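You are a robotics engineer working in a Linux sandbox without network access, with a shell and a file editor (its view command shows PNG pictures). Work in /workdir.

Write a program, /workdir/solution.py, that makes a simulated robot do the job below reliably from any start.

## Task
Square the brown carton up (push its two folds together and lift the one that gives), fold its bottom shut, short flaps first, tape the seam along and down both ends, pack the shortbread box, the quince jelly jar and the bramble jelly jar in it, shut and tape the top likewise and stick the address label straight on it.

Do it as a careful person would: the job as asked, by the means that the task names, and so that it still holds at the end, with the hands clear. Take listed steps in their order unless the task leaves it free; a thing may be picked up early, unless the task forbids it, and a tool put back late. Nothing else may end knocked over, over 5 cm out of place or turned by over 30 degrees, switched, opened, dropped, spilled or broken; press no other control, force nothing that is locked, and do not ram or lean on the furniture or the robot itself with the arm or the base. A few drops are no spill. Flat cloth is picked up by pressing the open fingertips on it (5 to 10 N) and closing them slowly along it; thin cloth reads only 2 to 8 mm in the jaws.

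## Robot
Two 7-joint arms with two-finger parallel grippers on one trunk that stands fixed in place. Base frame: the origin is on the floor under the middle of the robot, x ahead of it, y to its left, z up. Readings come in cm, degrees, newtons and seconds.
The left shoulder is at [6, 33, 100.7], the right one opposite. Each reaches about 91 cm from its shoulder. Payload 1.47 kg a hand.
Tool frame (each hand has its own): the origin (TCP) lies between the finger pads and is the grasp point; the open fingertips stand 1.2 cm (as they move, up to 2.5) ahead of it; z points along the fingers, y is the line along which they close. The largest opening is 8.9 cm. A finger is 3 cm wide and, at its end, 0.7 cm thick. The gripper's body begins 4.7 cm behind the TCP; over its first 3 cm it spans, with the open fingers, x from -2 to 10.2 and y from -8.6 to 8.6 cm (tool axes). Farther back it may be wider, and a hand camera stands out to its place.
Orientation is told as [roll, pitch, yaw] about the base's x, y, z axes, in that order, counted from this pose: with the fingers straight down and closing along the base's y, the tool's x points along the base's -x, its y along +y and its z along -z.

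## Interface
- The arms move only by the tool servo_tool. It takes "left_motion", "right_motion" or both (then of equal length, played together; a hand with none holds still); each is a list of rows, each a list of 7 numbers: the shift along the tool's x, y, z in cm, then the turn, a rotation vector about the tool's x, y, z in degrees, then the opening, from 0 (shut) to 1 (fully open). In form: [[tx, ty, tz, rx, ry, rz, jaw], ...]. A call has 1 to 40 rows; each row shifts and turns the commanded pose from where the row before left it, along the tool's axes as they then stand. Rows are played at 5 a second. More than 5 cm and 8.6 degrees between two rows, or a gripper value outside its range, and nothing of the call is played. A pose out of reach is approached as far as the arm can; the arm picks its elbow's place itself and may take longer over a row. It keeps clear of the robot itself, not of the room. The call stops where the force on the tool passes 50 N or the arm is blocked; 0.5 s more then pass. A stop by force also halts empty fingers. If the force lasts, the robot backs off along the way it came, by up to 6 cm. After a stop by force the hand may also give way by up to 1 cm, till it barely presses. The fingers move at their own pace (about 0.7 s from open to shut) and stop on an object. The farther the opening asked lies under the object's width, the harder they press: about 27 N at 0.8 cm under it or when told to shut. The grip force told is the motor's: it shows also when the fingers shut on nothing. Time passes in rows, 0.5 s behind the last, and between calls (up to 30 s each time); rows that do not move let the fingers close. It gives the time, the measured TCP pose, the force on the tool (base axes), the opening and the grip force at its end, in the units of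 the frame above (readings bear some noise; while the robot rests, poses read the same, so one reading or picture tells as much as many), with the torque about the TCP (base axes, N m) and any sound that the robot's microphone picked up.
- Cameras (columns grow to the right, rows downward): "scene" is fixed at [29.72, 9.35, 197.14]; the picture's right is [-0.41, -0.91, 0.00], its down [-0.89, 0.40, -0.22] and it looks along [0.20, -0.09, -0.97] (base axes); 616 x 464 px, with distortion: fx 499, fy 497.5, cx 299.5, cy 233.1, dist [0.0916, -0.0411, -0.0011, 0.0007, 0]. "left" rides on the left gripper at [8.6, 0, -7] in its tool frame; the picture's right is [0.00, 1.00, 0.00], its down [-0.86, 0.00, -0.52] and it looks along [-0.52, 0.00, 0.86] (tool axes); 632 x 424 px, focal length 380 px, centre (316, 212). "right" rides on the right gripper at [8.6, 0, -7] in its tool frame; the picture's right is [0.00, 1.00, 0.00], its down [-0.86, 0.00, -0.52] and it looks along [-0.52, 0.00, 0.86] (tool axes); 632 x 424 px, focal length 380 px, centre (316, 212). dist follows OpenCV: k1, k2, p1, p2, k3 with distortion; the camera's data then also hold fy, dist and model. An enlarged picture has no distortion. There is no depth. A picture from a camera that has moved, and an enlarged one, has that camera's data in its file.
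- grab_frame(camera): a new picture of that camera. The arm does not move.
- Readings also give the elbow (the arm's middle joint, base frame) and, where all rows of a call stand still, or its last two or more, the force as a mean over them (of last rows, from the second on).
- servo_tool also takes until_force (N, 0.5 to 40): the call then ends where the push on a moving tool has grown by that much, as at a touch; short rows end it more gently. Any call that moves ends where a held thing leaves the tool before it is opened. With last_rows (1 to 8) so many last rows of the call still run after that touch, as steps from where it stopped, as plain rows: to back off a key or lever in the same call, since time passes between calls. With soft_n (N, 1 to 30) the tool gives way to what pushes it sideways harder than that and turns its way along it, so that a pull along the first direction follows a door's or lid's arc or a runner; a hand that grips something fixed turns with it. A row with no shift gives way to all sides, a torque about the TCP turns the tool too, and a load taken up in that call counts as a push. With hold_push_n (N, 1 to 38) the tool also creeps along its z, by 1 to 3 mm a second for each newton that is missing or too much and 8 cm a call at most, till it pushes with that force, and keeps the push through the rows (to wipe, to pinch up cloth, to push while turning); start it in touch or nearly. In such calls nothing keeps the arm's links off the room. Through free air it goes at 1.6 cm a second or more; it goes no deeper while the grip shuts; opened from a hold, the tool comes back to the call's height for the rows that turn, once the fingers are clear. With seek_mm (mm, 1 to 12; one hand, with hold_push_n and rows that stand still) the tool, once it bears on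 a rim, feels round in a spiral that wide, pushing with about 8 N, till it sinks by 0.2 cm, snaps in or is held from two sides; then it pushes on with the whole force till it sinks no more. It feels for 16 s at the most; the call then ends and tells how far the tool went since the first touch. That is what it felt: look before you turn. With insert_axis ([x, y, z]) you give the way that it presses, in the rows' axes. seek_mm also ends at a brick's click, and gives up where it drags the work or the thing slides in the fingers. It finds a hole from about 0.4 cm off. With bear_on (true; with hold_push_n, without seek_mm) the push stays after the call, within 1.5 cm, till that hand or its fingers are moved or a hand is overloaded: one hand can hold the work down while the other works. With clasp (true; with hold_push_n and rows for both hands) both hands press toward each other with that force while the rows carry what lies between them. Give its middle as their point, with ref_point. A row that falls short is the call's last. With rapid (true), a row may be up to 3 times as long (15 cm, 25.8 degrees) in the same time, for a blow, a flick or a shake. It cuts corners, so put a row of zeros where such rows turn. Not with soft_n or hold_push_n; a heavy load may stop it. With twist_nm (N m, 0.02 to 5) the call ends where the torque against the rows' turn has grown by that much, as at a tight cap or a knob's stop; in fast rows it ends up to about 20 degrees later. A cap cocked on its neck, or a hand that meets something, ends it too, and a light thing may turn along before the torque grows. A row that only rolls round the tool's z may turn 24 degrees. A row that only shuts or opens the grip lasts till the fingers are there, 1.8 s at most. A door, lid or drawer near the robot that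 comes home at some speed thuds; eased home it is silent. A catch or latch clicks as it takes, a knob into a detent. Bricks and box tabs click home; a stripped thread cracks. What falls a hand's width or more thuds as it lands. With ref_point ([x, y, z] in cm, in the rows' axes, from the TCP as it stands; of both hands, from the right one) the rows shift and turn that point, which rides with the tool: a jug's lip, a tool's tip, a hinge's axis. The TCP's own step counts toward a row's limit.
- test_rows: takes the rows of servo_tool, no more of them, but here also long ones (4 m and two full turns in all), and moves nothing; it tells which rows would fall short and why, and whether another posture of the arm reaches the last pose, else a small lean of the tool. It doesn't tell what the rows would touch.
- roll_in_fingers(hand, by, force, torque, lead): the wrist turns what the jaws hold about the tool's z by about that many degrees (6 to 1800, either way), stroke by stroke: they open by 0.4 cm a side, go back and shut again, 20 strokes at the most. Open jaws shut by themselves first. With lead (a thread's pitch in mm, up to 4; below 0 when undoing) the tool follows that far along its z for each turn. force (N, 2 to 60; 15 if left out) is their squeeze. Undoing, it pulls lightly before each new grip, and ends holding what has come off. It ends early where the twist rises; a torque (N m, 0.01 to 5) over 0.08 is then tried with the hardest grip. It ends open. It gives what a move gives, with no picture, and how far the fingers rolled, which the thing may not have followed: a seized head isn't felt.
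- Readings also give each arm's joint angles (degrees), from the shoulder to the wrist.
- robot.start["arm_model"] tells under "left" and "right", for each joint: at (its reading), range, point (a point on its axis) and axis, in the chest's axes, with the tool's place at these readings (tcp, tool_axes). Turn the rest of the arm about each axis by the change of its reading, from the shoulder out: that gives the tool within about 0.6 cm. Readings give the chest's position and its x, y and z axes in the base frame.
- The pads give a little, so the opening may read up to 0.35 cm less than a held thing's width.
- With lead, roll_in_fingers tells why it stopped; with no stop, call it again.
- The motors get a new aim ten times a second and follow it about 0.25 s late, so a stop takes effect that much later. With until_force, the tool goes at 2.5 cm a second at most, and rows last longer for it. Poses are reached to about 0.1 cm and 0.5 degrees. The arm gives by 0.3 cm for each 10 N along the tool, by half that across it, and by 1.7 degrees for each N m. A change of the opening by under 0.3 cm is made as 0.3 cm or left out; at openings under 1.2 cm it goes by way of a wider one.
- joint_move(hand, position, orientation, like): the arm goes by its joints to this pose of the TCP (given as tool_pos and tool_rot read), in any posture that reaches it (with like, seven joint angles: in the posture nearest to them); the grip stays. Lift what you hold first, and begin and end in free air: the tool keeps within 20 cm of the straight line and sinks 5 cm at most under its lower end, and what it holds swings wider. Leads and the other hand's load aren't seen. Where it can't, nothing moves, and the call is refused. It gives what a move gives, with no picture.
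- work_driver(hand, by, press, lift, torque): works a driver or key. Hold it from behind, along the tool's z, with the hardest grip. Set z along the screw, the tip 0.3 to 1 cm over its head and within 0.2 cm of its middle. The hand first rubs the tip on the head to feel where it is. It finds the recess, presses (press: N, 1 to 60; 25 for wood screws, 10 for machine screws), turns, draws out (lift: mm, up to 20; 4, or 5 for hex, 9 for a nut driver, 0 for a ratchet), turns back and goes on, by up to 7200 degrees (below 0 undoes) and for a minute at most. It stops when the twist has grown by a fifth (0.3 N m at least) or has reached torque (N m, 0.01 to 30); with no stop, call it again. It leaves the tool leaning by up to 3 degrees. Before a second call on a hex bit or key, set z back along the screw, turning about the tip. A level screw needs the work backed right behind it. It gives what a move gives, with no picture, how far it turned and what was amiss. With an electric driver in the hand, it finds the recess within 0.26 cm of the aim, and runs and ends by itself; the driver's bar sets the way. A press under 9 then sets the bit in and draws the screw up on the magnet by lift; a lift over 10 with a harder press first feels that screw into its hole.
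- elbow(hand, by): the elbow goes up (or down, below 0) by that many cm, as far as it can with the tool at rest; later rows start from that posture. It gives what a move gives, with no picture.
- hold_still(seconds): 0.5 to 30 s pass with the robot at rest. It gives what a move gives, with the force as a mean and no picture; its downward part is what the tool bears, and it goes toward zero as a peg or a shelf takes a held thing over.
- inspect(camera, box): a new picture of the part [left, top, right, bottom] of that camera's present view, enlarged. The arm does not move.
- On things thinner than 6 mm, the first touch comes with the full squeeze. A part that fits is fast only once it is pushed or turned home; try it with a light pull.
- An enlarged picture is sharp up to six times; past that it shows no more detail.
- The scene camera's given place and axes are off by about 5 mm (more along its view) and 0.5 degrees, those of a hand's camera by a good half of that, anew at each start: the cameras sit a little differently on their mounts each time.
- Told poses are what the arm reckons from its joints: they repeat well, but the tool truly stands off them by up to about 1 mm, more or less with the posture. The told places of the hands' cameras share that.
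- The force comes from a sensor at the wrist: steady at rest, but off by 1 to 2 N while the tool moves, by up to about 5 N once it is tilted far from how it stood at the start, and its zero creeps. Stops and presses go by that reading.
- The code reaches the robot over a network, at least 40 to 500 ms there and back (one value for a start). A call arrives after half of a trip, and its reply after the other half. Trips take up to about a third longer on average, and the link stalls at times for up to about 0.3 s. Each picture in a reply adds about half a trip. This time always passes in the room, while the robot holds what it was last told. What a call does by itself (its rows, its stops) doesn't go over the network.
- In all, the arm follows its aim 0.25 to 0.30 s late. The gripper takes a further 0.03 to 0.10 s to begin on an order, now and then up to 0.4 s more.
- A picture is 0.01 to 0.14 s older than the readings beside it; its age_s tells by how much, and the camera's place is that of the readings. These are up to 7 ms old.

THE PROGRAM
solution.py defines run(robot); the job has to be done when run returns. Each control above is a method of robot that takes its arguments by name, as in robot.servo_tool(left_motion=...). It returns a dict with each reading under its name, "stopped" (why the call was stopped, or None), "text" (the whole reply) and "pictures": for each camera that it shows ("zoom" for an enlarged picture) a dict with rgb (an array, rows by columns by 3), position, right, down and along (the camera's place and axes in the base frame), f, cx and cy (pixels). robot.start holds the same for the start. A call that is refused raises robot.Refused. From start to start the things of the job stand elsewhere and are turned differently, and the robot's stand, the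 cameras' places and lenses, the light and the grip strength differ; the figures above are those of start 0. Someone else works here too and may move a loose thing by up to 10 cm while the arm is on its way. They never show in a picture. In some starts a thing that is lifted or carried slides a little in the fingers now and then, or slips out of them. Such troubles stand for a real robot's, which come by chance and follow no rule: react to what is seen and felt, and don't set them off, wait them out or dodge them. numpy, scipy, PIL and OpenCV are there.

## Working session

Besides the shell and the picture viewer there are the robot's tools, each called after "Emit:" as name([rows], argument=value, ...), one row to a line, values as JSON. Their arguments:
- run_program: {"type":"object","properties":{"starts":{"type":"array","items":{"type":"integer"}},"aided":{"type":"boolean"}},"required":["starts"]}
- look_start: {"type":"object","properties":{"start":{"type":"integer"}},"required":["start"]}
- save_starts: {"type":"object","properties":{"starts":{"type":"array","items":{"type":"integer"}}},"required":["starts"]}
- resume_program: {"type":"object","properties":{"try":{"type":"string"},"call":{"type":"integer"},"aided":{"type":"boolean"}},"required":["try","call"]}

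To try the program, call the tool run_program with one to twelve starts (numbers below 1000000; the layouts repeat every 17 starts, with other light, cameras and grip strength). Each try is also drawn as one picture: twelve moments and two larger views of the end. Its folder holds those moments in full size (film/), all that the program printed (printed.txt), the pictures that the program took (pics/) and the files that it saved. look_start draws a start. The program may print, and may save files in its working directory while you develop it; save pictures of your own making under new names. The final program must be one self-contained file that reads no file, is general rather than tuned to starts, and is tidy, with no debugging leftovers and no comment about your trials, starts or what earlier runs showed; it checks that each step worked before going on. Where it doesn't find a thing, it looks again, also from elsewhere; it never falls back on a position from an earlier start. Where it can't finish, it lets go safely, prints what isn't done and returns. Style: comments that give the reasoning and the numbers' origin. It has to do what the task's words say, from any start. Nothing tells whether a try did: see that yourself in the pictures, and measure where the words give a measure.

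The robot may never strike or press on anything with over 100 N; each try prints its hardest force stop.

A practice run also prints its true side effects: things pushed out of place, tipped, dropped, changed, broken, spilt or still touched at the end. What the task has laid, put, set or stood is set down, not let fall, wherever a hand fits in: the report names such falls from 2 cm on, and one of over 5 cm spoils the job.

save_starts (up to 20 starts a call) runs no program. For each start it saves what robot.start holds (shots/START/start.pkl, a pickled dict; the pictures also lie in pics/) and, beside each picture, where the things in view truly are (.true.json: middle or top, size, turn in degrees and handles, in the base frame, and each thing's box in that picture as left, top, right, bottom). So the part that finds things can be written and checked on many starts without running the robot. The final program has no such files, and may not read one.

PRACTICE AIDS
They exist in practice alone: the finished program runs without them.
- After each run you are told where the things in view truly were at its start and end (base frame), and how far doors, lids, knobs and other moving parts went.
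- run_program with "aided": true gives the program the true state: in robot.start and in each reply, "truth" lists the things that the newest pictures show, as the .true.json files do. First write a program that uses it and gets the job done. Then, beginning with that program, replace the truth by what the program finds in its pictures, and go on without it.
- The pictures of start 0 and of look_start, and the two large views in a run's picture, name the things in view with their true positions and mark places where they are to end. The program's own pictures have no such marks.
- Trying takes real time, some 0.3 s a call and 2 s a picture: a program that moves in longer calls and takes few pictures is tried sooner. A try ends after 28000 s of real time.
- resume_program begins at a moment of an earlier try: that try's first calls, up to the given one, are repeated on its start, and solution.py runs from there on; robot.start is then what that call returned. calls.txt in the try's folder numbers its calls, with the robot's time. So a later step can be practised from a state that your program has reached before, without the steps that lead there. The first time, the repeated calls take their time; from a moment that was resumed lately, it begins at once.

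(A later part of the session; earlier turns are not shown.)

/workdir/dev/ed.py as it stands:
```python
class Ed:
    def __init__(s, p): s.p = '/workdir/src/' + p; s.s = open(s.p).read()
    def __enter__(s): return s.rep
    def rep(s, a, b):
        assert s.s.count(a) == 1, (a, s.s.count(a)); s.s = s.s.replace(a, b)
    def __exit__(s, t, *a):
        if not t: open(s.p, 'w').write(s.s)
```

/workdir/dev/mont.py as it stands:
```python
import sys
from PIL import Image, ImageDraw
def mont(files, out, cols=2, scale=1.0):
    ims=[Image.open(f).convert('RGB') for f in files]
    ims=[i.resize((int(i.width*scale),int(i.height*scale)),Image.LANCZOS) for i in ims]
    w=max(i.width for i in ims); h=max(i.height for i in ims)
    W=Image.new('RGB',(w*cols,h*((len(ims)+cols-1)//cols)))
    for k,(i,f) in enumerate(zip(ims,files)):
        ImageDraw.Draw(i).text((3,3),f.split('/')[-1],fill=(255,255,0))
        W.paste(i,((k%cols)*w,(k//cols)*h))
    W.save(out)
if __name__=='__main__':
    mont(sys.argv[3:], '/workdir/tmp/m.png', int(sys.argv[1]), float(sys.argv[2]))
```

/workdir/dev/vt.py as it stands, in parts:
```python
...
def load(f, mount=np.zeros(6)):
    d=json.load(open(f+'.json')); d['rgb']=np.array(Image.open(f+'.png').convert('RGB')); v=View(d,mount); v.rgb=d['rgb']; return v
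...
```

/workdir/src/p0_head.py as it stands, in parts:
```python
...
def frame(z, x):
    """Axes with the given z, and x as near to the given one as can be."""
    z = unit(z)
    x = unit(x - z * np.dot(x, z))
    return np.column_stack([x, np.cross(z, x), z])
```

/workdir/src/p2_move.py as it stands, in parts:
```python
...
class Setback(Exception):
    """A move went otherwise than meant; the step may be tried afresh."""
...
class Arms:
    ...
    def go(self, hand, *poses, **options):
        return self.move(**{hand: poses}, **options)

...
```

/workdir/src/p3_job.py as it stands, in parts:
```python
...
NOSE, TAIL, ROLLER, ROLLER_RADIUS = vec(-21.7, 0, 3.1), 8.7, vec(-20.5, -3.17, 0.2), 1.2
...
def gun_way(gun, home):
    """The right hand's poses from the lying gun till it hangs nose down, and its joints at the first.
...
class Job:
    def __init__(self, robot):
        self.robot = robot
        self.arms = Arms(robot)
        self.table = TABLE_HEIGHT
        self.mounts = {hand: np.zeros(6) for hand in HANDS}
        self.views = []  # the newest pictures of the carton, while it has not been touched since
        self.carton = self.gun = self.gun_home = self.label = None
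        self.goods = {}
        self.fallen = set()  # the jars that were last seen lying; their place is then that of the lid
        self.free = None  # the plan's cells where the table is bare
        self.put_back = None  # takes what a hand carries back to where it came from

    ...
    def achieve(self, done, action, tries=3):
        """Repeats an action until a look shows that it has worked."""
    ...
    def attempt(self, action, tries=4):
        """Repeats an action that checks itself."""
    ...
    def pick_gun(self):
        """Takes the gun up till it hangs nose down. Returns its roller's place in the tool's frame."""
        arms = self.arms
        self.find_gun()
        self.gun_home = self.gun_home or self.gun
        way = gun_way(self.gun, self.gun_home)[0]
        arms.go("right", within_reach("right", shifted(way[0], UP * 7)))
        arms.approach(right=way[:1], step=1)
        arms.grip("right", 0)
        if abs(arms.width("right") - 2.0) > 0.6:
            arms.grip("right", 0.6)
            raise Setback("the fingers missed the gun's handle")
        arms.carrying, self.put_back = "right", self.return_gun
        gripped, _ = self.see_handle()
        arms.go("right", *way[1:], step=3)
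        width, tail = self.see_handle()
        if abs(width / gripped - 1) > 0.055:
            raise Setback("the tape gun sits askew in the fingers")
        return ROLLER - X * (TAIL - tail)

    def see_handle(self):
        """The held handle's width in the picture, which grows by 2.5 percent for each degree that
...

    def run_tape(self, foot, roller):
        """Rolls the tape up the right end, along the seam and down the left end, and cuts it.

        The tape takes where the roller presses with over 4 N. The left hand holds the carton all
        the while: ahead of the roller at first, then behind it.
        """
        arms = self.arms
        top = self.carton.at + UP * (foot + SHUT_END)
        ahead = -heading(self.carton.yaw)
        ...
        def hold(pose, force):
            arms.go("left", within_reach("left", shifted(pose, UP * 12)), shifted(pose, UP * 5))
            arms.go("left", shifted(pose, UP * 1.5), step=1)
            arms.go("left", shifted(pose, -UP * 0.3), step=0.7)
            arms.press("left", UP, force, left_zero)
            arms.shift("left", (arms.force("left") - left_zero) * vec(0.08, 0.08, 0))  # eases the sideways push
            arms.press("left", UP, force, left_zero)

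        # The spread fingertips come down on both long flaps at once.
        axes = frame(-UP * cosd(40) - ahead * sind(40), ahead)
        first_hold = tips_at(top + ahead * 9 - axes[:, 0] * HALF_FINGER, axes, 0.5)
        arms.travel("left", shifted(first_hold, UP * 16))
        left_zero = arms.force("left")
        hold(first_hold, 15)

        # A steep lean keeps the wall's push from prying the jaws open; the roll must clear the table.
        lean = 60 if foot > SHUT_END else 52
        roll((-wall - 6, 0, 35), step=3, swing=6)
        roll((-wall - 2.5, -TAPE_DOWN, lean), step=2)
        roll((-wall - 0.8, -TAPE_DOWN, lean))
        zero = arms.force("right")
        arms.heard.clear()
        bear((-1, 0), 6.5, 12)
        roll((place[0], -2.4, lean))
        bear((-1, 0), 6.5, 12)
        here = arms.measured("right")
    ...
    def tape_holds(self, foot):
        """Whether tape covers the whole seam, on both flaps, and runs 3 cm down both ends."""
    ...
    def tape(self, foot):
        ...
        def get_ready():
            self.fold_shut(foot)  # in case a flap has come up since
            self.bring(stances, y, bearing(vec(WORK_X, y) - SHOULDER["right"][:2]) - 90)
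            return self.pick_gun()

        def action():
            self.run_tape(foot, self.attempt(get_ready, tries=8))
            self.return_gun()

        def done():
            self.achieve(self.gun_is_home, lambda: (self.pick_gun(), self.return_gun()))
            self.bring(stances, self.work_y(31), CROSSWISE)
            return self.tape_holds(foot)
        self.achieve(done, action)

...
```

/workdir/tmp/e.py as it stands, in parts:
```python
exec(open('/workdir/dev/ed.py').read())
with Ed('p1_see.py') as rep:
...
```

View /workdir/runs/090_start5/film.png

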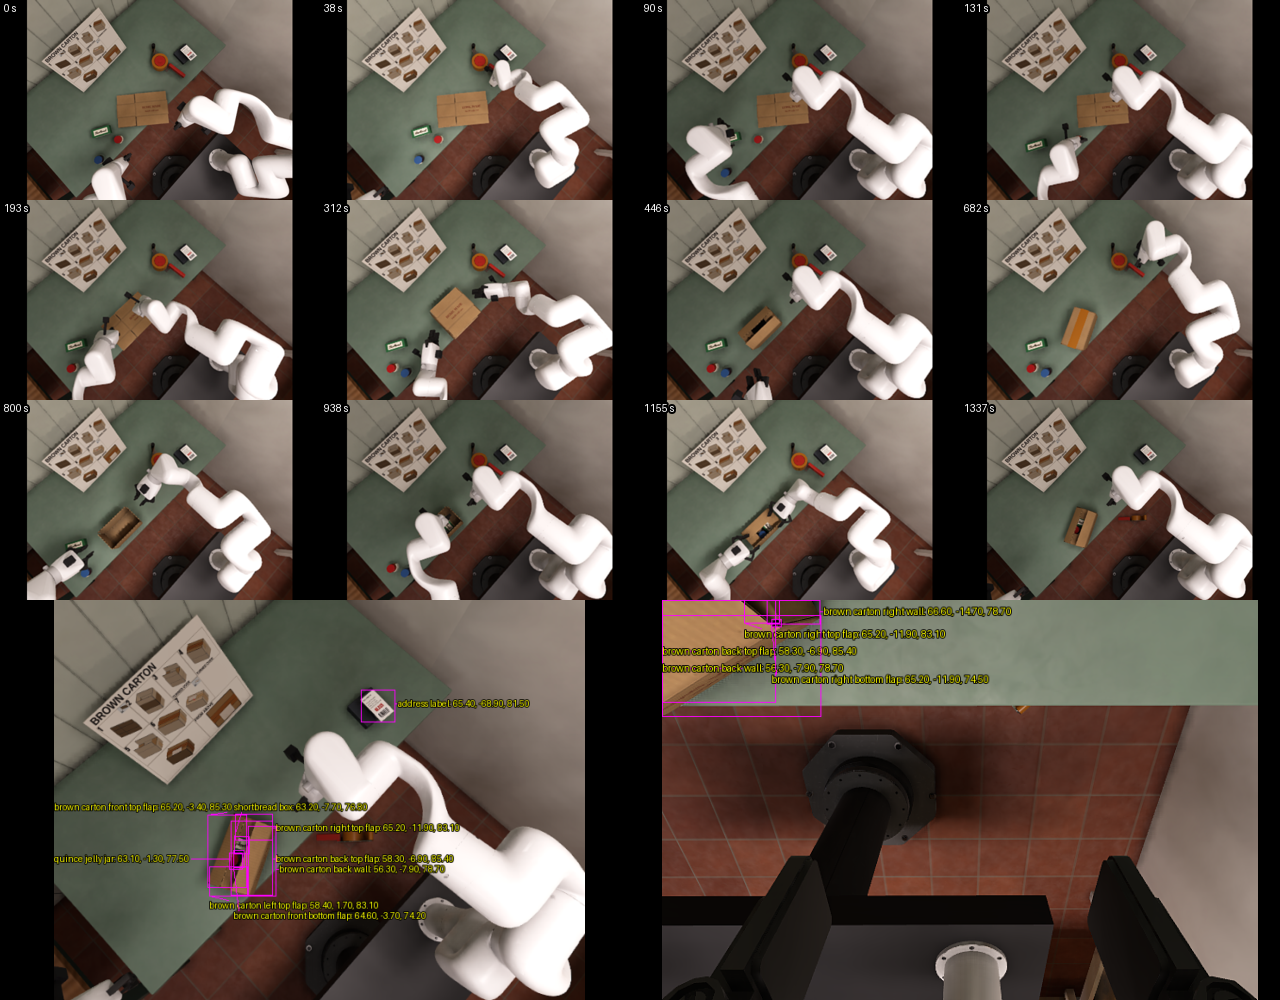

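```bash
cd /workdir; src/lg 090:114 320 345 | grep -v "FIT card" | cut -c1-200; echo; src/lg 090:114 604 610 j| cut -c1-260; echo;  src/lg 090:115 626 634 j| cut -c1-260
```

```text
320 [752] is_packed:1082 L 54.3,5.9,107.3 F 1,0,0 w8.8
321 PIC v321_left is_packed:1082
322 [755] is_packed:1082 L 55.0,31.0,106.0 F 0,0,0 w8.8
   TRUE [67.2, 4.5, 78.7] -90.0 90 bbf=90 bw=90 fbf=90 lbf=90 lw=90 rw=90
323 [758] go_over:963 L 55.0,31.0,106.0 F 0,0,-0 w8.8
324 [760] go_over:964 L 71.8,34.9,100.0 F 0,0,-0 w8.8
325 [763] go_over:965 L 74.1,35.0,88.2 F 0,0,0 w8.8
326 PIC v326_left hover:978
   FIT green lv3.0 [] -> [73.71, 34.82] 84.3 [] m1.00
327 [765] go_over:965 L 73.8,34.8,88.2 F 0,0,0 w8.8
328 [766] take:1049 L 73.8,34.8,86.1 F 0,0,0 w7.6
329 [770] take:1050 L 73.8,34.9,80.2 F -1,0,2 w7.7 stopped in row 7 (left hand): the force on the tool changed by as much as was asked; the commanded pose now lies on the row's line, as far along as t
!!  Setback something was in the way ['pack:1100', 'pick:1066', 'take:1050', 'approach:562']
330 [774] withdraw:838 L 70.7,34.8,101.9 F 0,0,-0 w7.6
331 [776] withdraw:843 L 55.0,31.0,106.0 F 1,0,0 w7.6
332 [778] is_packed:1082 L 54.4,5.9,107.3 F 1,0,0 w7.6
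333 [779] is_packed:1082 L 54.4,5.9,107.3 F 1,0,-0 w8.8
334 PIC v334_left is_packed:1082
335 [782] is_packed:1082 L 55.0,30.9,106.0 F 0,0,0 w8.8
336 [785] see_carton:760 L 43.8,17.4,109.6 F 1,0,0 w8.8
337 PIC v337_left see_carton:760
338 [788] see_carton:760 L 55.0,30.9,106.0 F 0,0,0 w8.8
339 [790] see_carton:760 R 43.8,-8.6,109.6 F 1,1,0 w8.9
340 PIC v340_right see_carton:760
341 [793] see_carton:760 R 55.0,-31.0,106.0 F 1,1,-0 w8.9
   TRUE [67.2, 4.5, 78.7] -90.0 90 bbf=90 bw=90 fbf=90 lbf=90 lw=90 rbf=90 rw=90
342 [795] go_over:963 L 55.0,30.9,106.0 F 0,0,-0 w8.8
343 [798] go_over:964 L 71.8,34.8,100.0 F 0,0,0 w8.8
344 [801] go_over:965 L 73.8,34.9,88.2 F 0,0,-0 w8.8
345 PIC v345_left hover:978
   FIT green lv3.0 [] -> [68.68, 33.15] 84.4 [] m0.96

604 [1436] take_label:1681 R 71.0,-40.8,100.7 F 1,1,0 w0.1 j -47,25,34,125,-27,-34,92
605 [1438] lay_label:1702 R 52.6,-21.9,101.0 F 1,1,0 w0.1 j -68,13,52,134,-94,-48,132
606 REFUSED joint_move ['lay_label:1703', 'action:1760'] it found no way there; nothing moved
607 [1440] lay_label:1703 L 55.0,31.0,111.8 F 0,0,0 w8.9 j -0,4,3,88,0,89,2
608 [1443] lay_label:1703 L 59.4,12.5,103.9 F 0,-0,0 w8.9 j -60,54,93,104,-20,56,-62
609 [1445] lay_label:1706 R 58.6,-0.6,92.8 F 1,1,0 w0.1 j -8,60,31,67,-134,-57,161
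610 PIC v610_left lay_label:1707
   FIT card lv4.9 [90, 90, 90] -> [61.81, 4.74] -90.0 [90.0, 90.0, 90.0, 90.0, 90.0, 90.0, 90.0, 90.0, 90.0] m0.92
   FIT white lv16.0 [16.0, 35.0] -> [58.71, 4.24] 90.1 [16.4, 37.2] m1.00

626 [1373] dab:1744 L 59.8,6.8,85.9 F -3,1,8 w0.0 j -22,36,48,105,-3,40,20
627 [1374] dab:1744 L 59.8,6.8,85.9 F -4,2,10 w0.0 j -22,36,48,105,-3,40,20
628 [1375] lay_label:1732 L 59.7,6.8,99.4 F -0,-1,0 w0.0 j -26,26,54,95,2,58,22
629 REFUSED joint_move ['see_carton:760', 'see:1865'] it found no way there; nothing moved
630 [1377] see_carton:760 R 55.4,-28.0,110.2 F -1,1,-1 w0.0 j -27,47,29,48,-146,-94,175 right hand out of reach, approached as far as the arm can: row 6 (row 6: joint 6, 7 at its end (1 is at the shoulder); short by 3.6 cm and 0.0
631 [1382] see_carton:760 R 55.0,-30.9,106.0 F -0,1,-0 w0.0 j 3,2,-0,99,-0,79,2
632 [1385] see_carton:760 L 44.4,22.9,109.6 F 0,-0,1 w0.0 j 9,-50,7,160,20,19,9
633 [1386] see_carton:760 L 44.4,22.9,109.6 F 1,-0,2 w8.9 j 9,-50,7,160,20,18,9
634 PIC v634_left see_carton:760
```

```bash
cd /workdir; src/lg 090:110 326 440 | grep -E "FIT (green|red|blue)|!!|thud|stopped|pack|stand_up|park" | cut -c1-170; echo; src/lg 090:112 174 226 | grep -E "FIT red|!!|thud|stopped|HANDLE" | cut -c1-170; src/lg 090:116 HANDLE; src/lg 090:112 HANDLE;  src/lg 090:28 HANDLE
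```

```text
   FIT green lv3.0 [] -> [74.04, 34.15] 85.2 [] m1.00
333 [724] pack:1107 L 73.1,33.9,96.5 F -0,0,-0 w3.4 stopped in row 7 (left hand): the held thing left the tool
!!  Dropped the left hand lost what it held ['pack:1107', 'go:554', 'move:531', 'note:496']
336 [730] is_packed:1082 L 54.5,6.4,107.2 F -0,-1,1 w3.4
337 [731] is_packed:1082 L 54.5,6.5,107.3 F -0,-0,1 w8.8
338 PIC v338_left is_packed:1082
339 [734] is_packed:1082 L 55.0,31.1,106.0 F -0,0,0 w8.8
   FIT green lv3.0 [] -> [76.23, 33.9] 85.4 [] m1.00
   FIT green lv3.0 [] -> [76.23, 33.89] 85.2 [] m1.00
   FIT green lv3.0 [] -> [76.24, 33.89] 85.3 [] m1.00
358 [762] park:915 L 74.0,33.9,81.0 F -0,0,-2 w5.0
359 [764] set_down:1071 L 74.1,34.0,79.2 F 0,0,-0 w5.0 stopped in row 9 (left hand): the force on the tool changed by as much as was asked; the commanded pose now lies on
   FIT green lv3.0 [] -> [74.07, 34.05] 85.3 [] m1.00
364 [770] park:919 L 73.3,34.0,96.1 F 0,0,-0 w8.9
369 [782] pack:1107 L 61.2,3.3,97.3 F 0,0,-2 w4.9
370 [790] pack:1111 L 61.2,1.7,81.0 F 0,0,-2 w4.9
371 [792] set_down:1071 L 61.2,1.7,79.8 F 0,0,-0 w4.9 stopped in row 6 (left hand): the force on the tool changed by as much as was asked; the commanded pose now lies on 
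374 [798] is_packed:1082 L 54.4,6.5,107.2 F -0,-0,1 w6.0
375 [800] is_packed:1082 L 54.4,6.5,107.3 F -0,-0,1 w8.8
376 PIC v376_left is_packed:1082
377 [802] is_packed:1082 L 55.0,31.0,106.0 F 0,0,-0 w8.8
378 [804] is_packed:1082 L 54.5,6.4,107.2 F -0,-1,1 w8.8
379 PIC v379_left is_packed:1082
380 [806] is_packed:1082 L 55.0,31.1,106.1 F 0,0,0 w8.8
   FIT red lv5.5 [] -> [65.05, 43.57] 1.2 [] m0.96
395 [833] pack:1107 L 62.7,6.1,98.6 F -0,0,-2 w4.3
396 [840] pack:1111 L 64.2,7.9,82.3 F 0,-0,-2 w4.3
397 [842] set_down:1071 L 64.2,7.8,81.3 F 0,-0,-2 w4.3 stopped in row 6 (left hand): the force on the tool changed by as much as was asked; the commanded pose now lies on
400 [848] is_packed:1082 L 54.4,6.0,107.3 F -0,-1,1 w5.6
401 [850] is_packed:1082 L 54.4,6.0,107.2 F -0,-0,1 w8.8
402 PIC v402_left is_packed:1082
403 [852] is_packed:1082 L 55.0,31.1,106.0 F -0,0,-0 w8.8
404 [854] is_packed:1082 L 54.4,6.0,107.2 F -0,-0,1 w8.8
405 PIC v405_left is_packed:1082
406 [856] is_packed:1082 L 55.0,31.1,106.0 F 0,0,-0 w8.8
   FIT blue lv5.5 [] -> [59.62, 37.04] -2.3 [] m0.99
421 [880] pack:1107 L 59.6,37.0,94.0 F 0,0,-0 w3.0 stopped in row 5 (left hand): the held thing left the tool
!!  Dropped the left hand lost what it held ['pack:1107', 'go:554', 'move:531', 'note:496']
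424 [884] is_packed:1082 L 54.5,6.3,107.2 F -0,-0,1 w3.0
425 [886] is_packed:1082 L 54.5,6.2,107.2 F -0,-1,1 w8.9
426 PIC v426_left is_packed:1082
427 [888] is_packed:1082 L 55.0,31.1,106.0 F 0,-0,-0 w8.9
   FIT blue lv5.5 [] -> [58.53, 38.8] -0.9 [] m1.00
   FIT blue lv5.5 [] -> [58.52, 38.82] 1.4 [] m0.98

   FIT red lv5.0 [] -> [62.76, -21.32] 4.9 [] m1.00
   HANDLE [129.0, 8.7] [-6.4, 1.7, 0.2, 3.0, 0.0, 0.2]
179 [418] pick_gun:1467 R 70.3,-9.1,95.1 F -1,-0,0 w0.0 stopped in row 30 (right hand): the held thing left the tool
!!  Dropped the right hand lost what it held ['pick_gun:1467', 'go:554', 'move:531', 'note:496']
   FIT red lv5.0 [] -> [59.27, -11.39] 9.0 [] m0.15
   FIT red lv5.0 [] -> [77.64, 5.25] -128.8 [] m0.76
   FIT red lv5.0 [] -> [77.76, 5.16] -128.6 [] m0.91
220 [522] fetch_gun:1451 R 63.8,-20.6,89.2 F 0,-1,0 w4.9 stopped in row 3 (right hand): the held thing left the tool
!!  Setback the tape gun is out of its lane ['attempt:818', 'get_ready:1646', 'pick_gun:1456', 'find_gun:1413']
   HANDLE [121.55, 8.7] [-6.4, 1.7, 0.4, 3.0, -0.1, 0.4]
   HANDLE [123.1, 8.7] [-6.5, 1.8, 0.5, 2.9, 0.1, 0.3]
   HANDLE [123.6, 8.7] [-6.4, 1.7, 0.3, 2.9, -0.1, 0.3]
   HANDLE [132.8, 8.02] [-6.6, 1.8, 0.8, 2.7, 0.1, 0.1]
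   HANDLE [122.05, 8.22] [-6.6, 1.6, 0.3, 2.8, -0.0, 0.3]
   HANDLE [146.8, 7.43] [-6.8, 1.8, 2.0, 2.1, 0.1, -0.6]
   HANDLE [123.2, 8.15] [-6.7, 1.7, 0.2, 2.7, -0.0, 0.3]
   HANDLE [121.85, 7.84] [-6.9, 1.7, 0.7, 2.4, 0.0, 0.5]
   HANDLE [129.0, 8.7] [-6.4, 1.7, 0.2, 3.0, 0.0, 0.2]
   HANDLE [126.8, 8.17] [-6.8, 1.6, 0.2, 2.6, 0.0, 0.2]
   HANDLE [124.0, 8.19] [-6.8, 1.8, 0.3, 2.6, 0.1, 0.3]
   HANDLE [128.1, 8.7] [-6.6, 1.8, 0.2, 2.8, 0.1, 0.2]
   HANDLE [142.95, 7.86] [-6.7, 1.7, 1.0, 2.5, -0.0, -0.1]
   HANDLE [127.55, 8.7] [-6.4, 1.7, 0.3, 2.9, 0.0, 0.3]
   HANDLE [121.05, 8.7] [-6.5, 1.6, 0.7, 2.9, -0.1, 0.5]
   HANDLE [136.6, 8.7] [-6.8, 1.7, 0.2, 2.6, -0.0, 0.2]
   HANDLE [146.35, 8.05] [-7.0, 1.7, 0.8, 2.3, -0.1, 0.0]
   HANDLE [136.05, 8.7] [-6.6, 1.7, 0.3, 2.8, -0.0, 0.2]
   HANDLE [132.25, 8.7] [-6.6, 1.8, 0.4, 2.8, -0.0, 0.2]
   HANDLE [138.65, 8.7] [-6.6, 1.8, 0.2, 2.7, -0.0, 0.1]
   HANDLE [134.35, 8.7] [-6.6, 1.7, 0.1, 2.8, -0.0, 0.1]
```

```bash
cd /workdir; ls runs | tail -3; grep -n "def gun_way" -A 24 src/p3_job.py | head -30
```

```text
090_start28
090_start3
090_start5
55:def gun_way(gun, home):
56-    """The right hand's poses from the lying gun till it hangs nose down, and its joints at the first.
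57-
58-    The gun is nose heavy and may swivel in the fingers, so its nose stays close over the table
59-    until it is upright. It is turned half round, which unwinds the last joint: steeply, to keep
60-    the handle off the carton, and a little to the left of its home, to keep the roll off the label.
61-    """
62-    nose = gun.at + heading(gun.yaw) * GUN_LENGTH
63-    end = vec(58, home.at[1] + 4.5, gun.at[2] + 3.5)
64-    outward = bearing(end - SHOULDER["right"])
65-    spin = wrap(bearing(gun.at - SHOULDER["right"]) - gun.yaw - 179) - 1
66-    way = [on_nose(nose, gun.yaw, 0)]
67-    way += [within_reach("right", on_nose(nose + UP * 0.4, gun.yaw + spin * pitch / 600, pitch))
68-            for pitch in (2, 12, 24, 35)]
69-    nose = (way[-1].at + way[-1].axes @ NOSE) * vec(1, 1, 0) + UP * end[2]
70-    spin += wrap(outward + 180 - gun.yaw - spin)
71-    stations = [(nose + (end - nose) * s, gun.yaw + spin * s, 36 + 21 * sind(gun.yaw + spin * s) ** 2)
72-                for s in np.linspace(0.12, 1, 9)]
73-    stations += [(end + vec(x, 0, z), outward + 180, pitch) for x, z, pitch in ((5, 0, 63), (11, 0, 90), (11, 7, 90))]
74-    way += [within_reach("right", on_nose(*station)) for station in stations]
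75-    return way, (outward, 20, 0, 80, 0, 80, np.clip(spin, -165, 165))
76-
77-
78-def pinch(middle, yaw, tilt, jaw=0):
79-    """The right hand, tilted down, with its fingertips at the near end of a label that lies there."""
```

```bash
cd /workdir; python - <<'E'
exec(open('/workdir/dev/ed.py').read())
with Ed('p3_job.py') as rep:
    rep('''        """Takes the gun up till it hangs nose down. Returns its roller's place in the tool's frame."""''',
        '''        """Takes the gun and turns it round. It stays low over the table until the carton is held."""''')
    rep('''        gripped, _ = self.see_handle()
        arms.go("right", *way[1:], step=3)
        width, tail = self.see_handle()
        if abs(width / gripped - 1) > 0.055:
            raise Setback("the tape gun sits askew in the fingers")
        return ROLLER - X * (TAIL - tail)
''','''        self.handle_width, _ = self.see_handle()
        arms.go("right", *way[1:-2], step=3)
        self.held_roller()

    def held_roller(self):
        """The roller's place in the tool's frame, if the gun still sits as it was gripped."""
        width, tail = self.see_handle()
        if abs(width / self.handle_width - 1) > 0.055:
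            raise Setback("the tape gun sits askew in the fingers")
        return ROLLER - X * (TAIL - tail)
''')
    rep('''    def run_tape(self, foot, roller):''','''    def run_tape(self, foot):''')
    rep('''        hold(first_hold, 15)

''','''        hold(first_hold, 15)
        arms.go("right", *gun_way(self.gun_home, self.gun_home)[0][-2:], step=3)
        roller = self.held_roller()

''')
    rep('''            return self.pick_gun()

        def action():
            self.run_tape(foot, self.attempt(get_ready, tries=8))
''','''            self.pick_gun()

        def action():
            self.attempt(get_ready, tries=8)
            self.run_tape(foot)
''')
    rep('''            return self.tape_holds(foot)
        self.achieve(done, action)''','''            return self.tape_holds(foot)
        self.achieve(done, action, tries=5)''')
    rep('''        self.goods = {}
''','''        self.handle_width = None  # in the hand's picture, as the gun was gripped
        self.goods = {}
''')
E
cat dev/vt.py | head -40; for d in 068_start2 076_start2 085_start33 085_start18 085_start27 085_start30 085_start24 085_start31; do echo $d; python - <<E
import json,glob
fs=sorted(glob.glob('/workdir/runs/$d/v*_right.json'))
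seen=None
for f in fs:
    d=json.load(open(f))
    for t in d.get('truth') or []:
        if t['name']=='red tape gun' and t.get('tilt',0)>20:
            k=(t['centre'],t['yaw'],t['tilt'],t['handles'])
            if k!=seen and t['centre'][2]<83: print('  ',f.split('/')[-1],k)
            seen=k
E
done; cat src/x6.py
```

```text
import sys, json, time, numpy as np
from PIL import Image
exec(open('/workdir/src/p0_head.py').read()); exec(open('/workdir/src/p1_see.py').read())
def load(f, mount=np.zeros(6)):
    d=json.load(open(f+'.json')); d['rgb']=np.array(Image.open(f+'.png').convert('RGB')); v=View(d,mount); v.rgb=d['rgb']; return v
def draw(v, shape, f, table=74):
    im=v.rgb.copy()
    bodies=placed(shape,table,*f.at[:2],f.yaw,*f.form)
    w,n,o=edge_matches(v,shape,bodies,3); p=w@v.project(np.vstack(bodies))
    for q,k in zip(p,o): cv2.circle(im,(int(round(q[0])),int(round(q[1]))),1,(0,255,255) if abs(k)<2 else (255,0,255),-1)
    v.rgb=im; return im
def classes(v):
    im=np.full((*v.size,3),128,np.uint8)
    for k,c in dict(ground=(90,60,120),table=(0,90,0),dark=(0,0,0),card=(200,150,80),red=(255,0,0),blue=(0,0,255),green=(0,255,0),white=(255,255,255)).items(): im[v.masks[k]]=c
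    return im
def sheet(ims, cols=2, scale=1):
    ims=[cv2.resize(i,None,fx=scale,fy=scale,interpolation=cv2.INTER_AREA) for i in ims]
    while len(ims)%cols: ims.append(ims[0]*0)
    Image.fromarray(np.vstack([np.hstack(ims[i:i+cols]) for i in range(0,len(ims),cols)])).save('/workdir/tmp/m.png')
068_start2
   v297_right.json ([70.4, -29.7, 78.6], 30.0, 90, [[62.5, -34.1, 75.8]])
076_start2
   v158_right.json ([63.1, -32.2, 80.5], 115.0, 90, [[66.9, -40.6, 82.8]])
085_start33
085_start18
085_start27
   v183_right.json ([59.3, -26.7, 78.9], -157.0, 90, [[67.9, -23.1, 77.2]])
085_start30
085_start24
085_start31
# let the gun go at a station of its way, and see how it lands
def tgun(self, tag):
    self.look(right=self.overview(-15)); t = SPY.T.get('red tape gun'); c = SPY.T.get('brown carton')
    log('   LAND', tag, t and (t['centre'], t['yaw'], t['tilt'], t['handles']), c and (c['centre'], c['yaw'], c['tilt'])); SPY.T.clear()
def drop(self, k):
    y = self.work_y(27.5); a = self.arms
    self.bring((standing(OPEN_END, 86, 50, 50),), y, bearing(vec(WORK_X, y) - SHOULDER["right"][:2]) - 90)
    self.find_gun(); self.gun_home = self.gun_home or self.gun
    way = gun_way(self.gun, self.gun_home)[0]
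    a.go('right', shifted(way[0], UP * 7)); a.approach(right=[way[0]], step=1); a.grip('right', 0); a.carrying = 'right'
    a.go('right', *way[1:k + 1], step=3); a.carrying = None
    a.grip('right', .3); a.grip('right', .3); self.withdraw(); tgun(self, k)
_st = Job.steps
def steps(self):
    lab = [t for t in self.robot.start['truth'] if t['name'] == 'address label'][0]
    k = {-75: 6, -126: 7, -84: 8, -87: 9, -78: 11, -116: 13, -125: 14, -77: 15, -59: 16, -88: 16}[round(lab['yaw'])]
    return _st(self)[:3] + [('x', lambda: drop(self, k))]
Job.steps = steps
```

```bash
cd /workdir; for s in 33 18 27 30 24 31 23 26 29; do d=runs/085_start$s; [ -d $d ] && echo $s $(grep LAND $d/log.txt | cut -c1-140) $(grep PIC $d/log.txt | tail -1) $(tail -1 $d/calls.txt | cut -c1-40); done; python dev/mont.py 3 0.67 runs/068_start2/v297_right.png runs/076_start2/v158_right.png runs/085_start27/v183_right.png $(for s in 33 18 30 24 31; do ls runs/085_start$s/v*_right.png | tail -1; done)
```

```text
33 LAND 9 ([71.9, -43.8, 76.9], 5.0, 0, [[62.7, -46.3, 76.9]]) ([56.1, -7.8, 84.6], -62.0, 90) 191 PIC v191_right tgun:1873 192 487.3 s joint_move
18 LAND 11 ([71.9, -18.8, 76.9], 5.0, 0, [[62.7, -21.3, 76.9]]) ([55.5, 4.1, 84.6], -49.0, 90) 179 PIC v179_right tgun:1873 180 405.5 s joint_move
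27 LAND 15 ([59.3, -26.7, 78.9], -157.0, 90, [[67.9, -23.1, 77.2]]) ([54.4, 8.2, 84.6], -64.0, 90) 183 PIC v183_right tgun:1873 184 405.9 s joint_move
30 LAND 16 ([71.9, -18.8, 76.9], 5.0, 0, [[62.7, -21.3, 76.9]]) ([56.5, 3.0, 84.6], -54.0, 90) 196 PIC v196_right tgun:1873 197 417.2 s joint_move
24 LAND 14 ([71.9, -13.8, 76.9], 5.0, 0, [[62.7, -16.3, 76.9]]) ([56.8, 7.4, 84.6], -51.0, 90) 183 PIC v183_right tgun:1873 184 422.8 s joint_move
31 LAND 16 ([71.9, -33.8, 76.9], 5.0, 0, [[62.7, -36.3, 76.9]]) ([55.9, -7.5, 84.6], -64.0, 90) 199 PIC v199_right tgun:1873 200 444.7 s joint_move
23 LAND 13 ([71.9, -28.8, 76.9], 5.0, 0, [[62.7, -31.3, 76.9]]) ([56.1, -7.0, 84.6], -63.0, 90) 197 PIC v197_right tgun:1873 198 439.5 s joint_move
26 LAND 7 ([71.9, -23.8, 76.9], 5.0, 0, [[62.7, -26.3, 76.9]]) ([59.8, -0.9, 84.6], -46.0, 90) 181 PIC v181_right tgun:1873 182 393.4 s joint_move
29 LAND 8 ([71.9, -23.8, 76.9], 5.0, 0, [[62.7, -26.3, 76.9]]) ([59.1, 6.5, 84.6], -37.0, 90) 230 PIC v230_right tgun:1873 231 508.7 s joint_move
```

View /workdir/tmp/m.png

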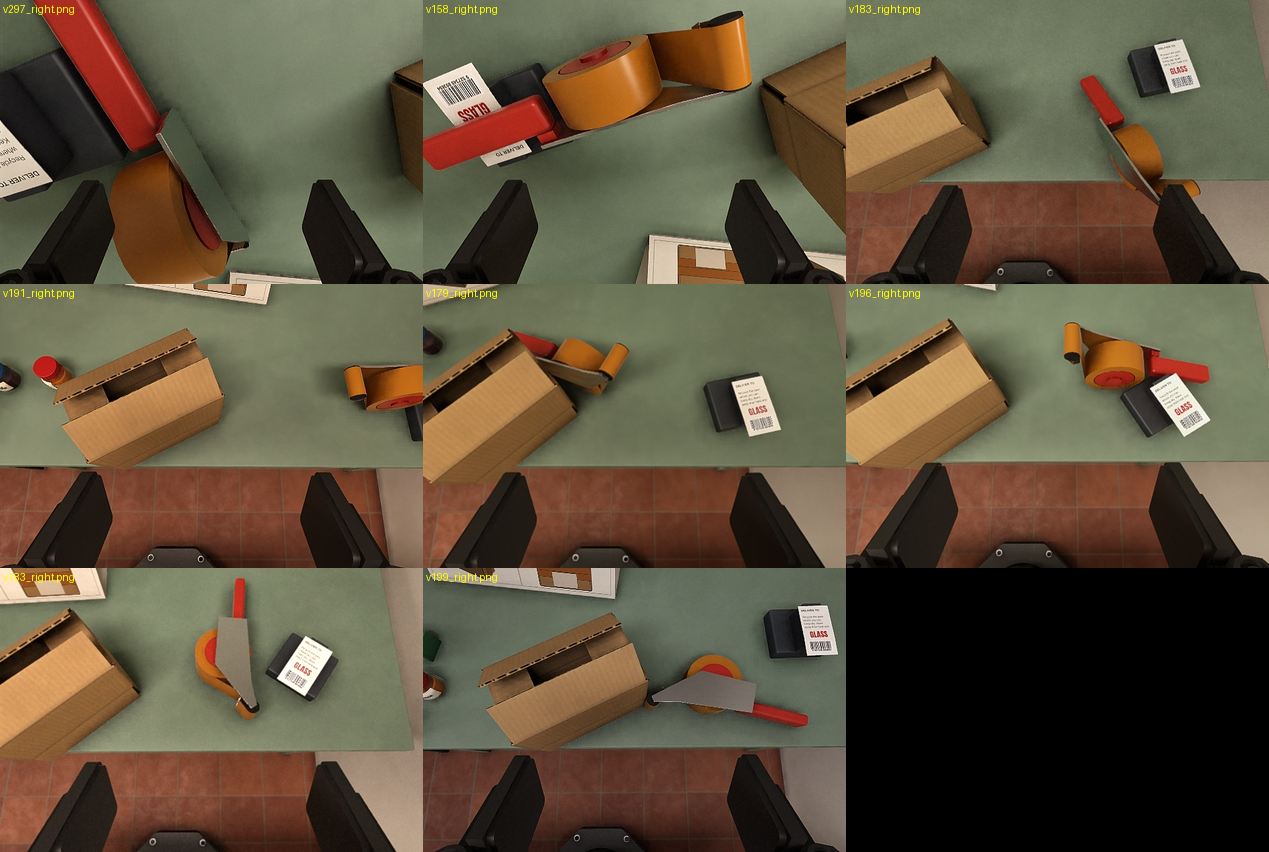

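```bash
cd /workdir; src/mk
```

```text
(no output)
```

Emit:
run_program(starts=[5,112,117,118,119,120,121,122,123,124,125,126], aided=true)

```text
start 5: the program ran to its end; ended at 1550 s after 686 calls; force stops 0; side effects: none; picture: runs/091_start5/film.png
truly, at the start (base frame, cm): brown carton middle [65.4, -17.5, 74.2], turned -130.0 degrees; shortbread box middle [69.1, 5.6, 76.2], turned -119.0 degrees; brown carton inside top [62.4, -14.9, 80.3], turned -130.0 degrees; quince jelly jar middle [58.1, 1.5, 77.0], turned -50.0 degrees; bramble jelly jar middle [57.8, 17.1, 77.0], turned -154.0 degrees; address label middle [65.4, -68.9, 81.5], turned -94.0 degrees; brown carton left bottom flap middle [62.8, -9.4, 74.8], turned to 0.0 degrees (shut 90.0, open 0.0); brown carton front bottom flap middle [59.5, -12.6, 74.2], turned to 0.0 degrees (shut 90.0, open 0.0); brown carton right bottom flap middle [49.2, -25.4, 74.4], turned to -0.0 degrees (shut 90.0, open 0.0); brown carton back bottom flap middle [51.8, -21.7, 75.0], turned to 0.0 degrees (shut 90.0, open 0.0); brown carton right wall middle [54.7, -30.1, 74.4], turned to 2.0 degrees (shut 90.0, open 0.0); brown carton back wall middle [57.7, -26.6, 75.0], turned to 178.0 degrees (shut 90.0, open 0.0); brown carton left wall middle [68.3, -14.0, 74.8], turned to 2.0 degrees (shut 90.0, open 0.0); brown carton right top flap middle [60.3, -34.8, 74.4], turned to -0.0 degrees (shut 90.0, open 0.0); brown carton back top flap middle [63.5, -31.6, 75.0], turned to 0.0 degrees (shut 90.0, open 0.0); brown carton left top flap middle [73.8, -18.7, 74.8], turned to 0.0 degrees (shut 90.0, open 0.0)
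truly, at the end (base frame, cm): brown carton middle [67.8, -4.9, 78.7], turned -90.0 degrees; address label middle [58.7, -5.1, 83.5], turned 0.0 degrees; brown carton right top flap middle [61.6, -12.5, 82.9], turned to 89.7 degrees (shut 90.0, open 0.0); brown carton right wall middle [61.6, -15.6, 78.7], turned to 89.8 degrees (shut 90.0, open 0.0); brown carton back top flap middle [58.5, -4.9, 83.3], turned to 90.1 degrees (shut 90.0, open 0.0); brown carton front top flap middle [64.7, -4.9, 83.3], turned to 90.1 degrees (shut 90.0, open 0.0); brown carton left top flap middle [61.7, 2.7, 82.9], turned to 89.7 degrees (shut 90.0, open 0.0); brown carton back wall middle [55.4, -4.9, 78.7], turned to 90.2 degrees (shut 90.0, open 0.0); brown carton left wall middle [61.7, 5.8, 78.7], turned to 89.8 degrees (shut 90.0, open 0.0); red tape gun middle [72.0, -53.8, 76.9], turned 4.0 degrees
truly, parts that move: brown carton left bottom flap turns from 90 (shut) to 0 (open) degrees: 0 at the start, 0 to 114 on the way, 89.6 at the end; brown carton front bottom flap turns from 90 (shut) to 0 (open) degrees: 0 at the start, 0 to 90.5 on the way, 90 at the end; brown carton right bottom flap turns from 90 (shut) to 0 (open) degrees: -0 at the start, -0 to 114.6 on the way, 89.6 at the end; brown carton back bottom flap turns from 90 (shut) to 0 (open) degrees: 0 at the start, 0 to 91.7 on the way, 90 at the end; brown carton right wall turns from 90 (shut) to 0 (open) degrees: 2 at the start, 2 to 91 on the way, 89.8 at the end; brown carton back wall turns from 90 (shut) to 0 (open) degrees: 178 at the start, 45 to 178 on the way, 90.2 at the end; brown carton left wall turns from 90 (shut) to 0 (open) degrees: 2 at the start, 2 to 135 on the way, 89.8 at the end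; brown carton right top flap turns from 90 (shut) to 0 (open) degrees: -0 at the start, -1.7 to 114.2 on the way, 89.7 at the end
The carton is packed, taped and labelled.

start 112: the program ran to its end; ended at 1487 s after 666 calls; force stops 0; side effects: none; picture: runs/091_start112/film.png
truly, at the start (base frame, cm): shortbread box middle [74.4, 40.1, 76.2], turned 44.0 degrees; brown carton inside top [65.7, 13.2, 80.3], turned -93.0 degrees; quince jelly jar middle [71.7, 29.5, 77.0], turned 78.0 degrees; bramble jelly jar middle [59.6, 46.8, 77.0], turned 139.0 degrees; address label middle [72.6, -37.1, 81.5], turned -77.0 degrees; brown carton right bottom flap middle [61.6, -3.1, 74.4], turned to -0.0 degrees (shut 90.0, open 0.0); brown carton back bottom flap middle [61.4, 1.4, 75.0], turned to 0.0 degrees (shut 90.0, open 0.0); brown carton left bottom flap middle [62.6, 17.9, 74.8], turned to 0.0 degrees (shut 90.0, open 0.0); brown carton front bottom flap middle [62.0, 13.4, 74.2], turned to 0.0 degrees (shut 90.0, open 0.0)
truly, at the end (base frame, cm): brown carton middle [68.0, 10.0, 78.7], turned -90.0 degrees; address label middle [58.8, 9.7, 83.5], turned 0.0 degrees; brown carton left top flap middle [61.8, 17.6, 82.9], turned to 89.7 degrees (shut 90.0, open 0.0); brown carton left wall middle [61.8, 20.6, 78.7], turned to 89.7 degrees (shut 90.0, open 0.0); brown carton back top flap middle [58.7, 10.0, 83.3], turned to 90.1 degrees (shut 90.0, open 0.0); brown carton front top flap middle [64.9, 10.0, 83.3], turned to 90.1 degrees (shut 90.0, open 0.0); brown carton back wall middle [55.6, 10.0, 78.7], turned to 90.3 degrees (shut 90.0, open 0.0); label stand middle [75.2, -36.5, 77.7], turned -77.0 degrees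; brown carton right top flap middle [61.8, 2.3, 82.9], turned to 89.7 degrees (shut 90.0, open 0.0); red tape gun middle [71.8, -17.5, 76.9], turned 6.0 degrees; brown carton right wall middle [61.7, -0.7, 78.7], turned to 89.7 degrees (shut 90.0, open 0.0)
truly, parts that move: brown carton right bottom flap turns from 90 (shut) to 0 (open) degrees: -0 at the start, -0 to 113.6 on the way, 89.6 at the end; brown carton back bottom flap turns from 90 (shut) to 0 (open) degrees: 0 at the start, 0 to 91.6 on the way, 90 at the end; brown carton left bottom flap turns from 90 (shut) to 0 (open) degrees: 0 at the start, 0 to 114 on the way, 89.6 at the end; brown carton front bottom flap turns from 90 (shut) to 0 (open) degrees: 0 at the start, 0 to 90.5 on the way, 90 at the end; brown carton left wall turns from 90 (shut) to 0 (open) degrees: 2 at the start, 2 to 135 on the way, 89.7 at the end; brown carton left top flap turns from 90 (shut) to 0 (open) degrees: 0 at the start, -2.5 to 114.2 on the way, 89.7 at the end; brown carton front top flap turns from 90 (shut) to 0 (open) degrees: 0 at the start, -0.6 to 91.9 on the way, 90.1 at the end; brown carton right wall turns from 90 (shut) to 0 (open) degrees: 2 at the start, 2 to 90.1 on the way, 89.7 at the end
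The carton is packed, taped and labelled.

start 117: the program ran to its end; ended at 1427 s after 663 calls; force stops 0; side effects: none; picture: runs/091_start117/film.png
truly, at the start (base frame, cm): shortbread box middle [74.0, 40.6, 76.2], turned 155.0 degrees; brown carton inside top [65.7, 22.0, 80.3], turned -120.0 degrees; quince jelly jar middle [59.2, 42.4, 77.0], turned -111.0 degrees; bramble jelly jar middle [63.5, 53.9, 77.0], turned 61.0 degrees; address label middle [73.9, -29.9, 81.5], turned -111.0 degrees; brown carton right bottom flap middle [54.6, 9.3, 74.4], turned to -0.0 degrees (shut 90.0, open 0.0); brown carton right wall middle [60.9, 5.7, 74.4], turned to 2.0 degrees (shut 90.0, open 0.0); brown carton back bottom flap middle [56.5, 13.4, 75.0], turned to 0.0 degrees (shut 90.0, open 0.0); brown carton right top flap middle [67.2, 2.1, 74.4], turned to -0.0 degrees (shut 90.0, open 0.0); brown carton back wall middle [63.2, 9.6, 75.0], turned to 178.0 degrees (shut 90.0, open 0.0); brown carton back top flap middle [69.8, 5.8, 75.0], turned to 0.0 degrees (shut 90.0, open 0.0); red tape gun middle [71.9, -13.8, 76.9], turned 5.0 degrees; brown carton left bottom flap middle [65.1, 27.5, 74.8], turned to 0.0 degrees (shut 90.0, open 0.0); brown carton front bottom flap middle [62.5, 23.8, 74.2], turned to 0.0 degrees (shut 90.0, open 0.0)
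truly, at the end (base frame, cm): brown carton middle [67.9, 15.1, 78.7], turned -90.0 degrees; address label middle [58.8, 15.0, 83.5], turned 0.0 degrees; brown carton left top flap middle [61.7, 22.7, 82.9], turned to 89.8 degrees (shut 90.0, open 0.0); brown carton back top flap middle [58.6, 15.0, 83.3], turned to 90.2 degrees (shut 90.0, open 0.0); brown carton left wall middle [61.6, 25.7, 78.7], turned to 89.6 degrees (shut 90.0, open 0.0); brown carton front top flap middle [64.8, 15.1, 83.3], turned to 90.2 degrees (shut 90.0, open 0.0); brown carton back wall middle [55.5, 15.0, 78.7], turned to 90.4 degrees (shut 90.0, open 0.0); brown carton right top flap middle [61.7, 7.4, 82.9], turned to 89.8 degrees (shut 90.0, open 0.0); label stand middle [76.4, -30.9, 77.7], turned -111.0 degrees; brown carton right wall middle [61.7, 4.4, 78.7], turned to 89.6 degrees (shut 90.0, open 0.0); red tape gun middle [72.3, -13.6, 76.9], turned 4.0 degrees
truly, parts that move: brown carton right bottom flap turns from 90 (shut) to 0 (open) degrees: -0 at the start, -0 to 113 on the way, 89.6 at the end; brown carton right wall turns from 90 (shut) to 0 (open) degrees: 2 at the start, 2 to 89.9 on the way, 89.6 at the end; brown carton back bottom flap turns from 90 (shut) to 0 (open) degrees: 0 at the start, 0 to 91.5 on the way, 90 at the end; brown carton right top flap turns from 90 (shut) to 0 (open) degrees: -0 at the start, -1.3 to 113.8 on the way, 89.8 at the end; brown carton back wall turns from 90 (shut) to 0 (open) degrees: 178 at the start, 45 to 178 on the way, 90.4 at the end; brown carton back top flap turns from 90 (shut) to 0 (open) degrees: 0 at the start, -1.8 to 90.4 on the way, 90.2 at the end; brown carton left bottom flap turns from 90 (shut) to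 0 (open) degrees: 0 at the start, 0 to 114.4 on the way, 89.6 at the end; brown carton front bottom flap turns from 90 (shut) to 0 (open) degrees: 0 at the start, 0 to 90.5 on the way, 90 at the end
The carton is packed, taped and labelled.

start 118: the program ran to its end; ended at 1578 s after 712 calls; force stops 0; side effects: none; picture: runs/091_start118/film.png
truly, at the start (base frame, cm): shortbread box middle [64.9, 14.6, 76.2], turned -12.0 degrees; brown carton inside top [60.5, -12.8, 80.3], turned -119.0 degrees; quince jelly jar middle [68.5, 5.4, 77.0], turned -150.0 degrees; bramble jelly jar middle [69.6, 27.0, 77.0], turned -109.0 degrees; address label middle [59.7, -60.7, 81.5], turned -87.0 degrees; brown carton back bottom flap middle [51.5, -21.4, 75.0], turned to 0.0 degrees (shut 90.0, open 0.0); brown carton back wall middle [58.1, -25.2, 75.0], turned to 178.0 degrees (shut 90.0, open 0.0); brown carton front bottom flap middle [57.3, -11.0, 74.2], turned to 0.0 degrees (shut 90.0, open 0.0); brown carton left bottom flap middle [59.9, -7.2, 74.8], turned to 0.0 degrees (shut 90.0, open 0.0); brown carton back top flap middle [64.7, -28.9, 75.0], turned to 0.0 degrees (shut 90.0, open 0.0); brown carton left wall middle [66.2, -10.8, 74.8], turned to 2.0 degrees (shut 90.0, open 0.0)
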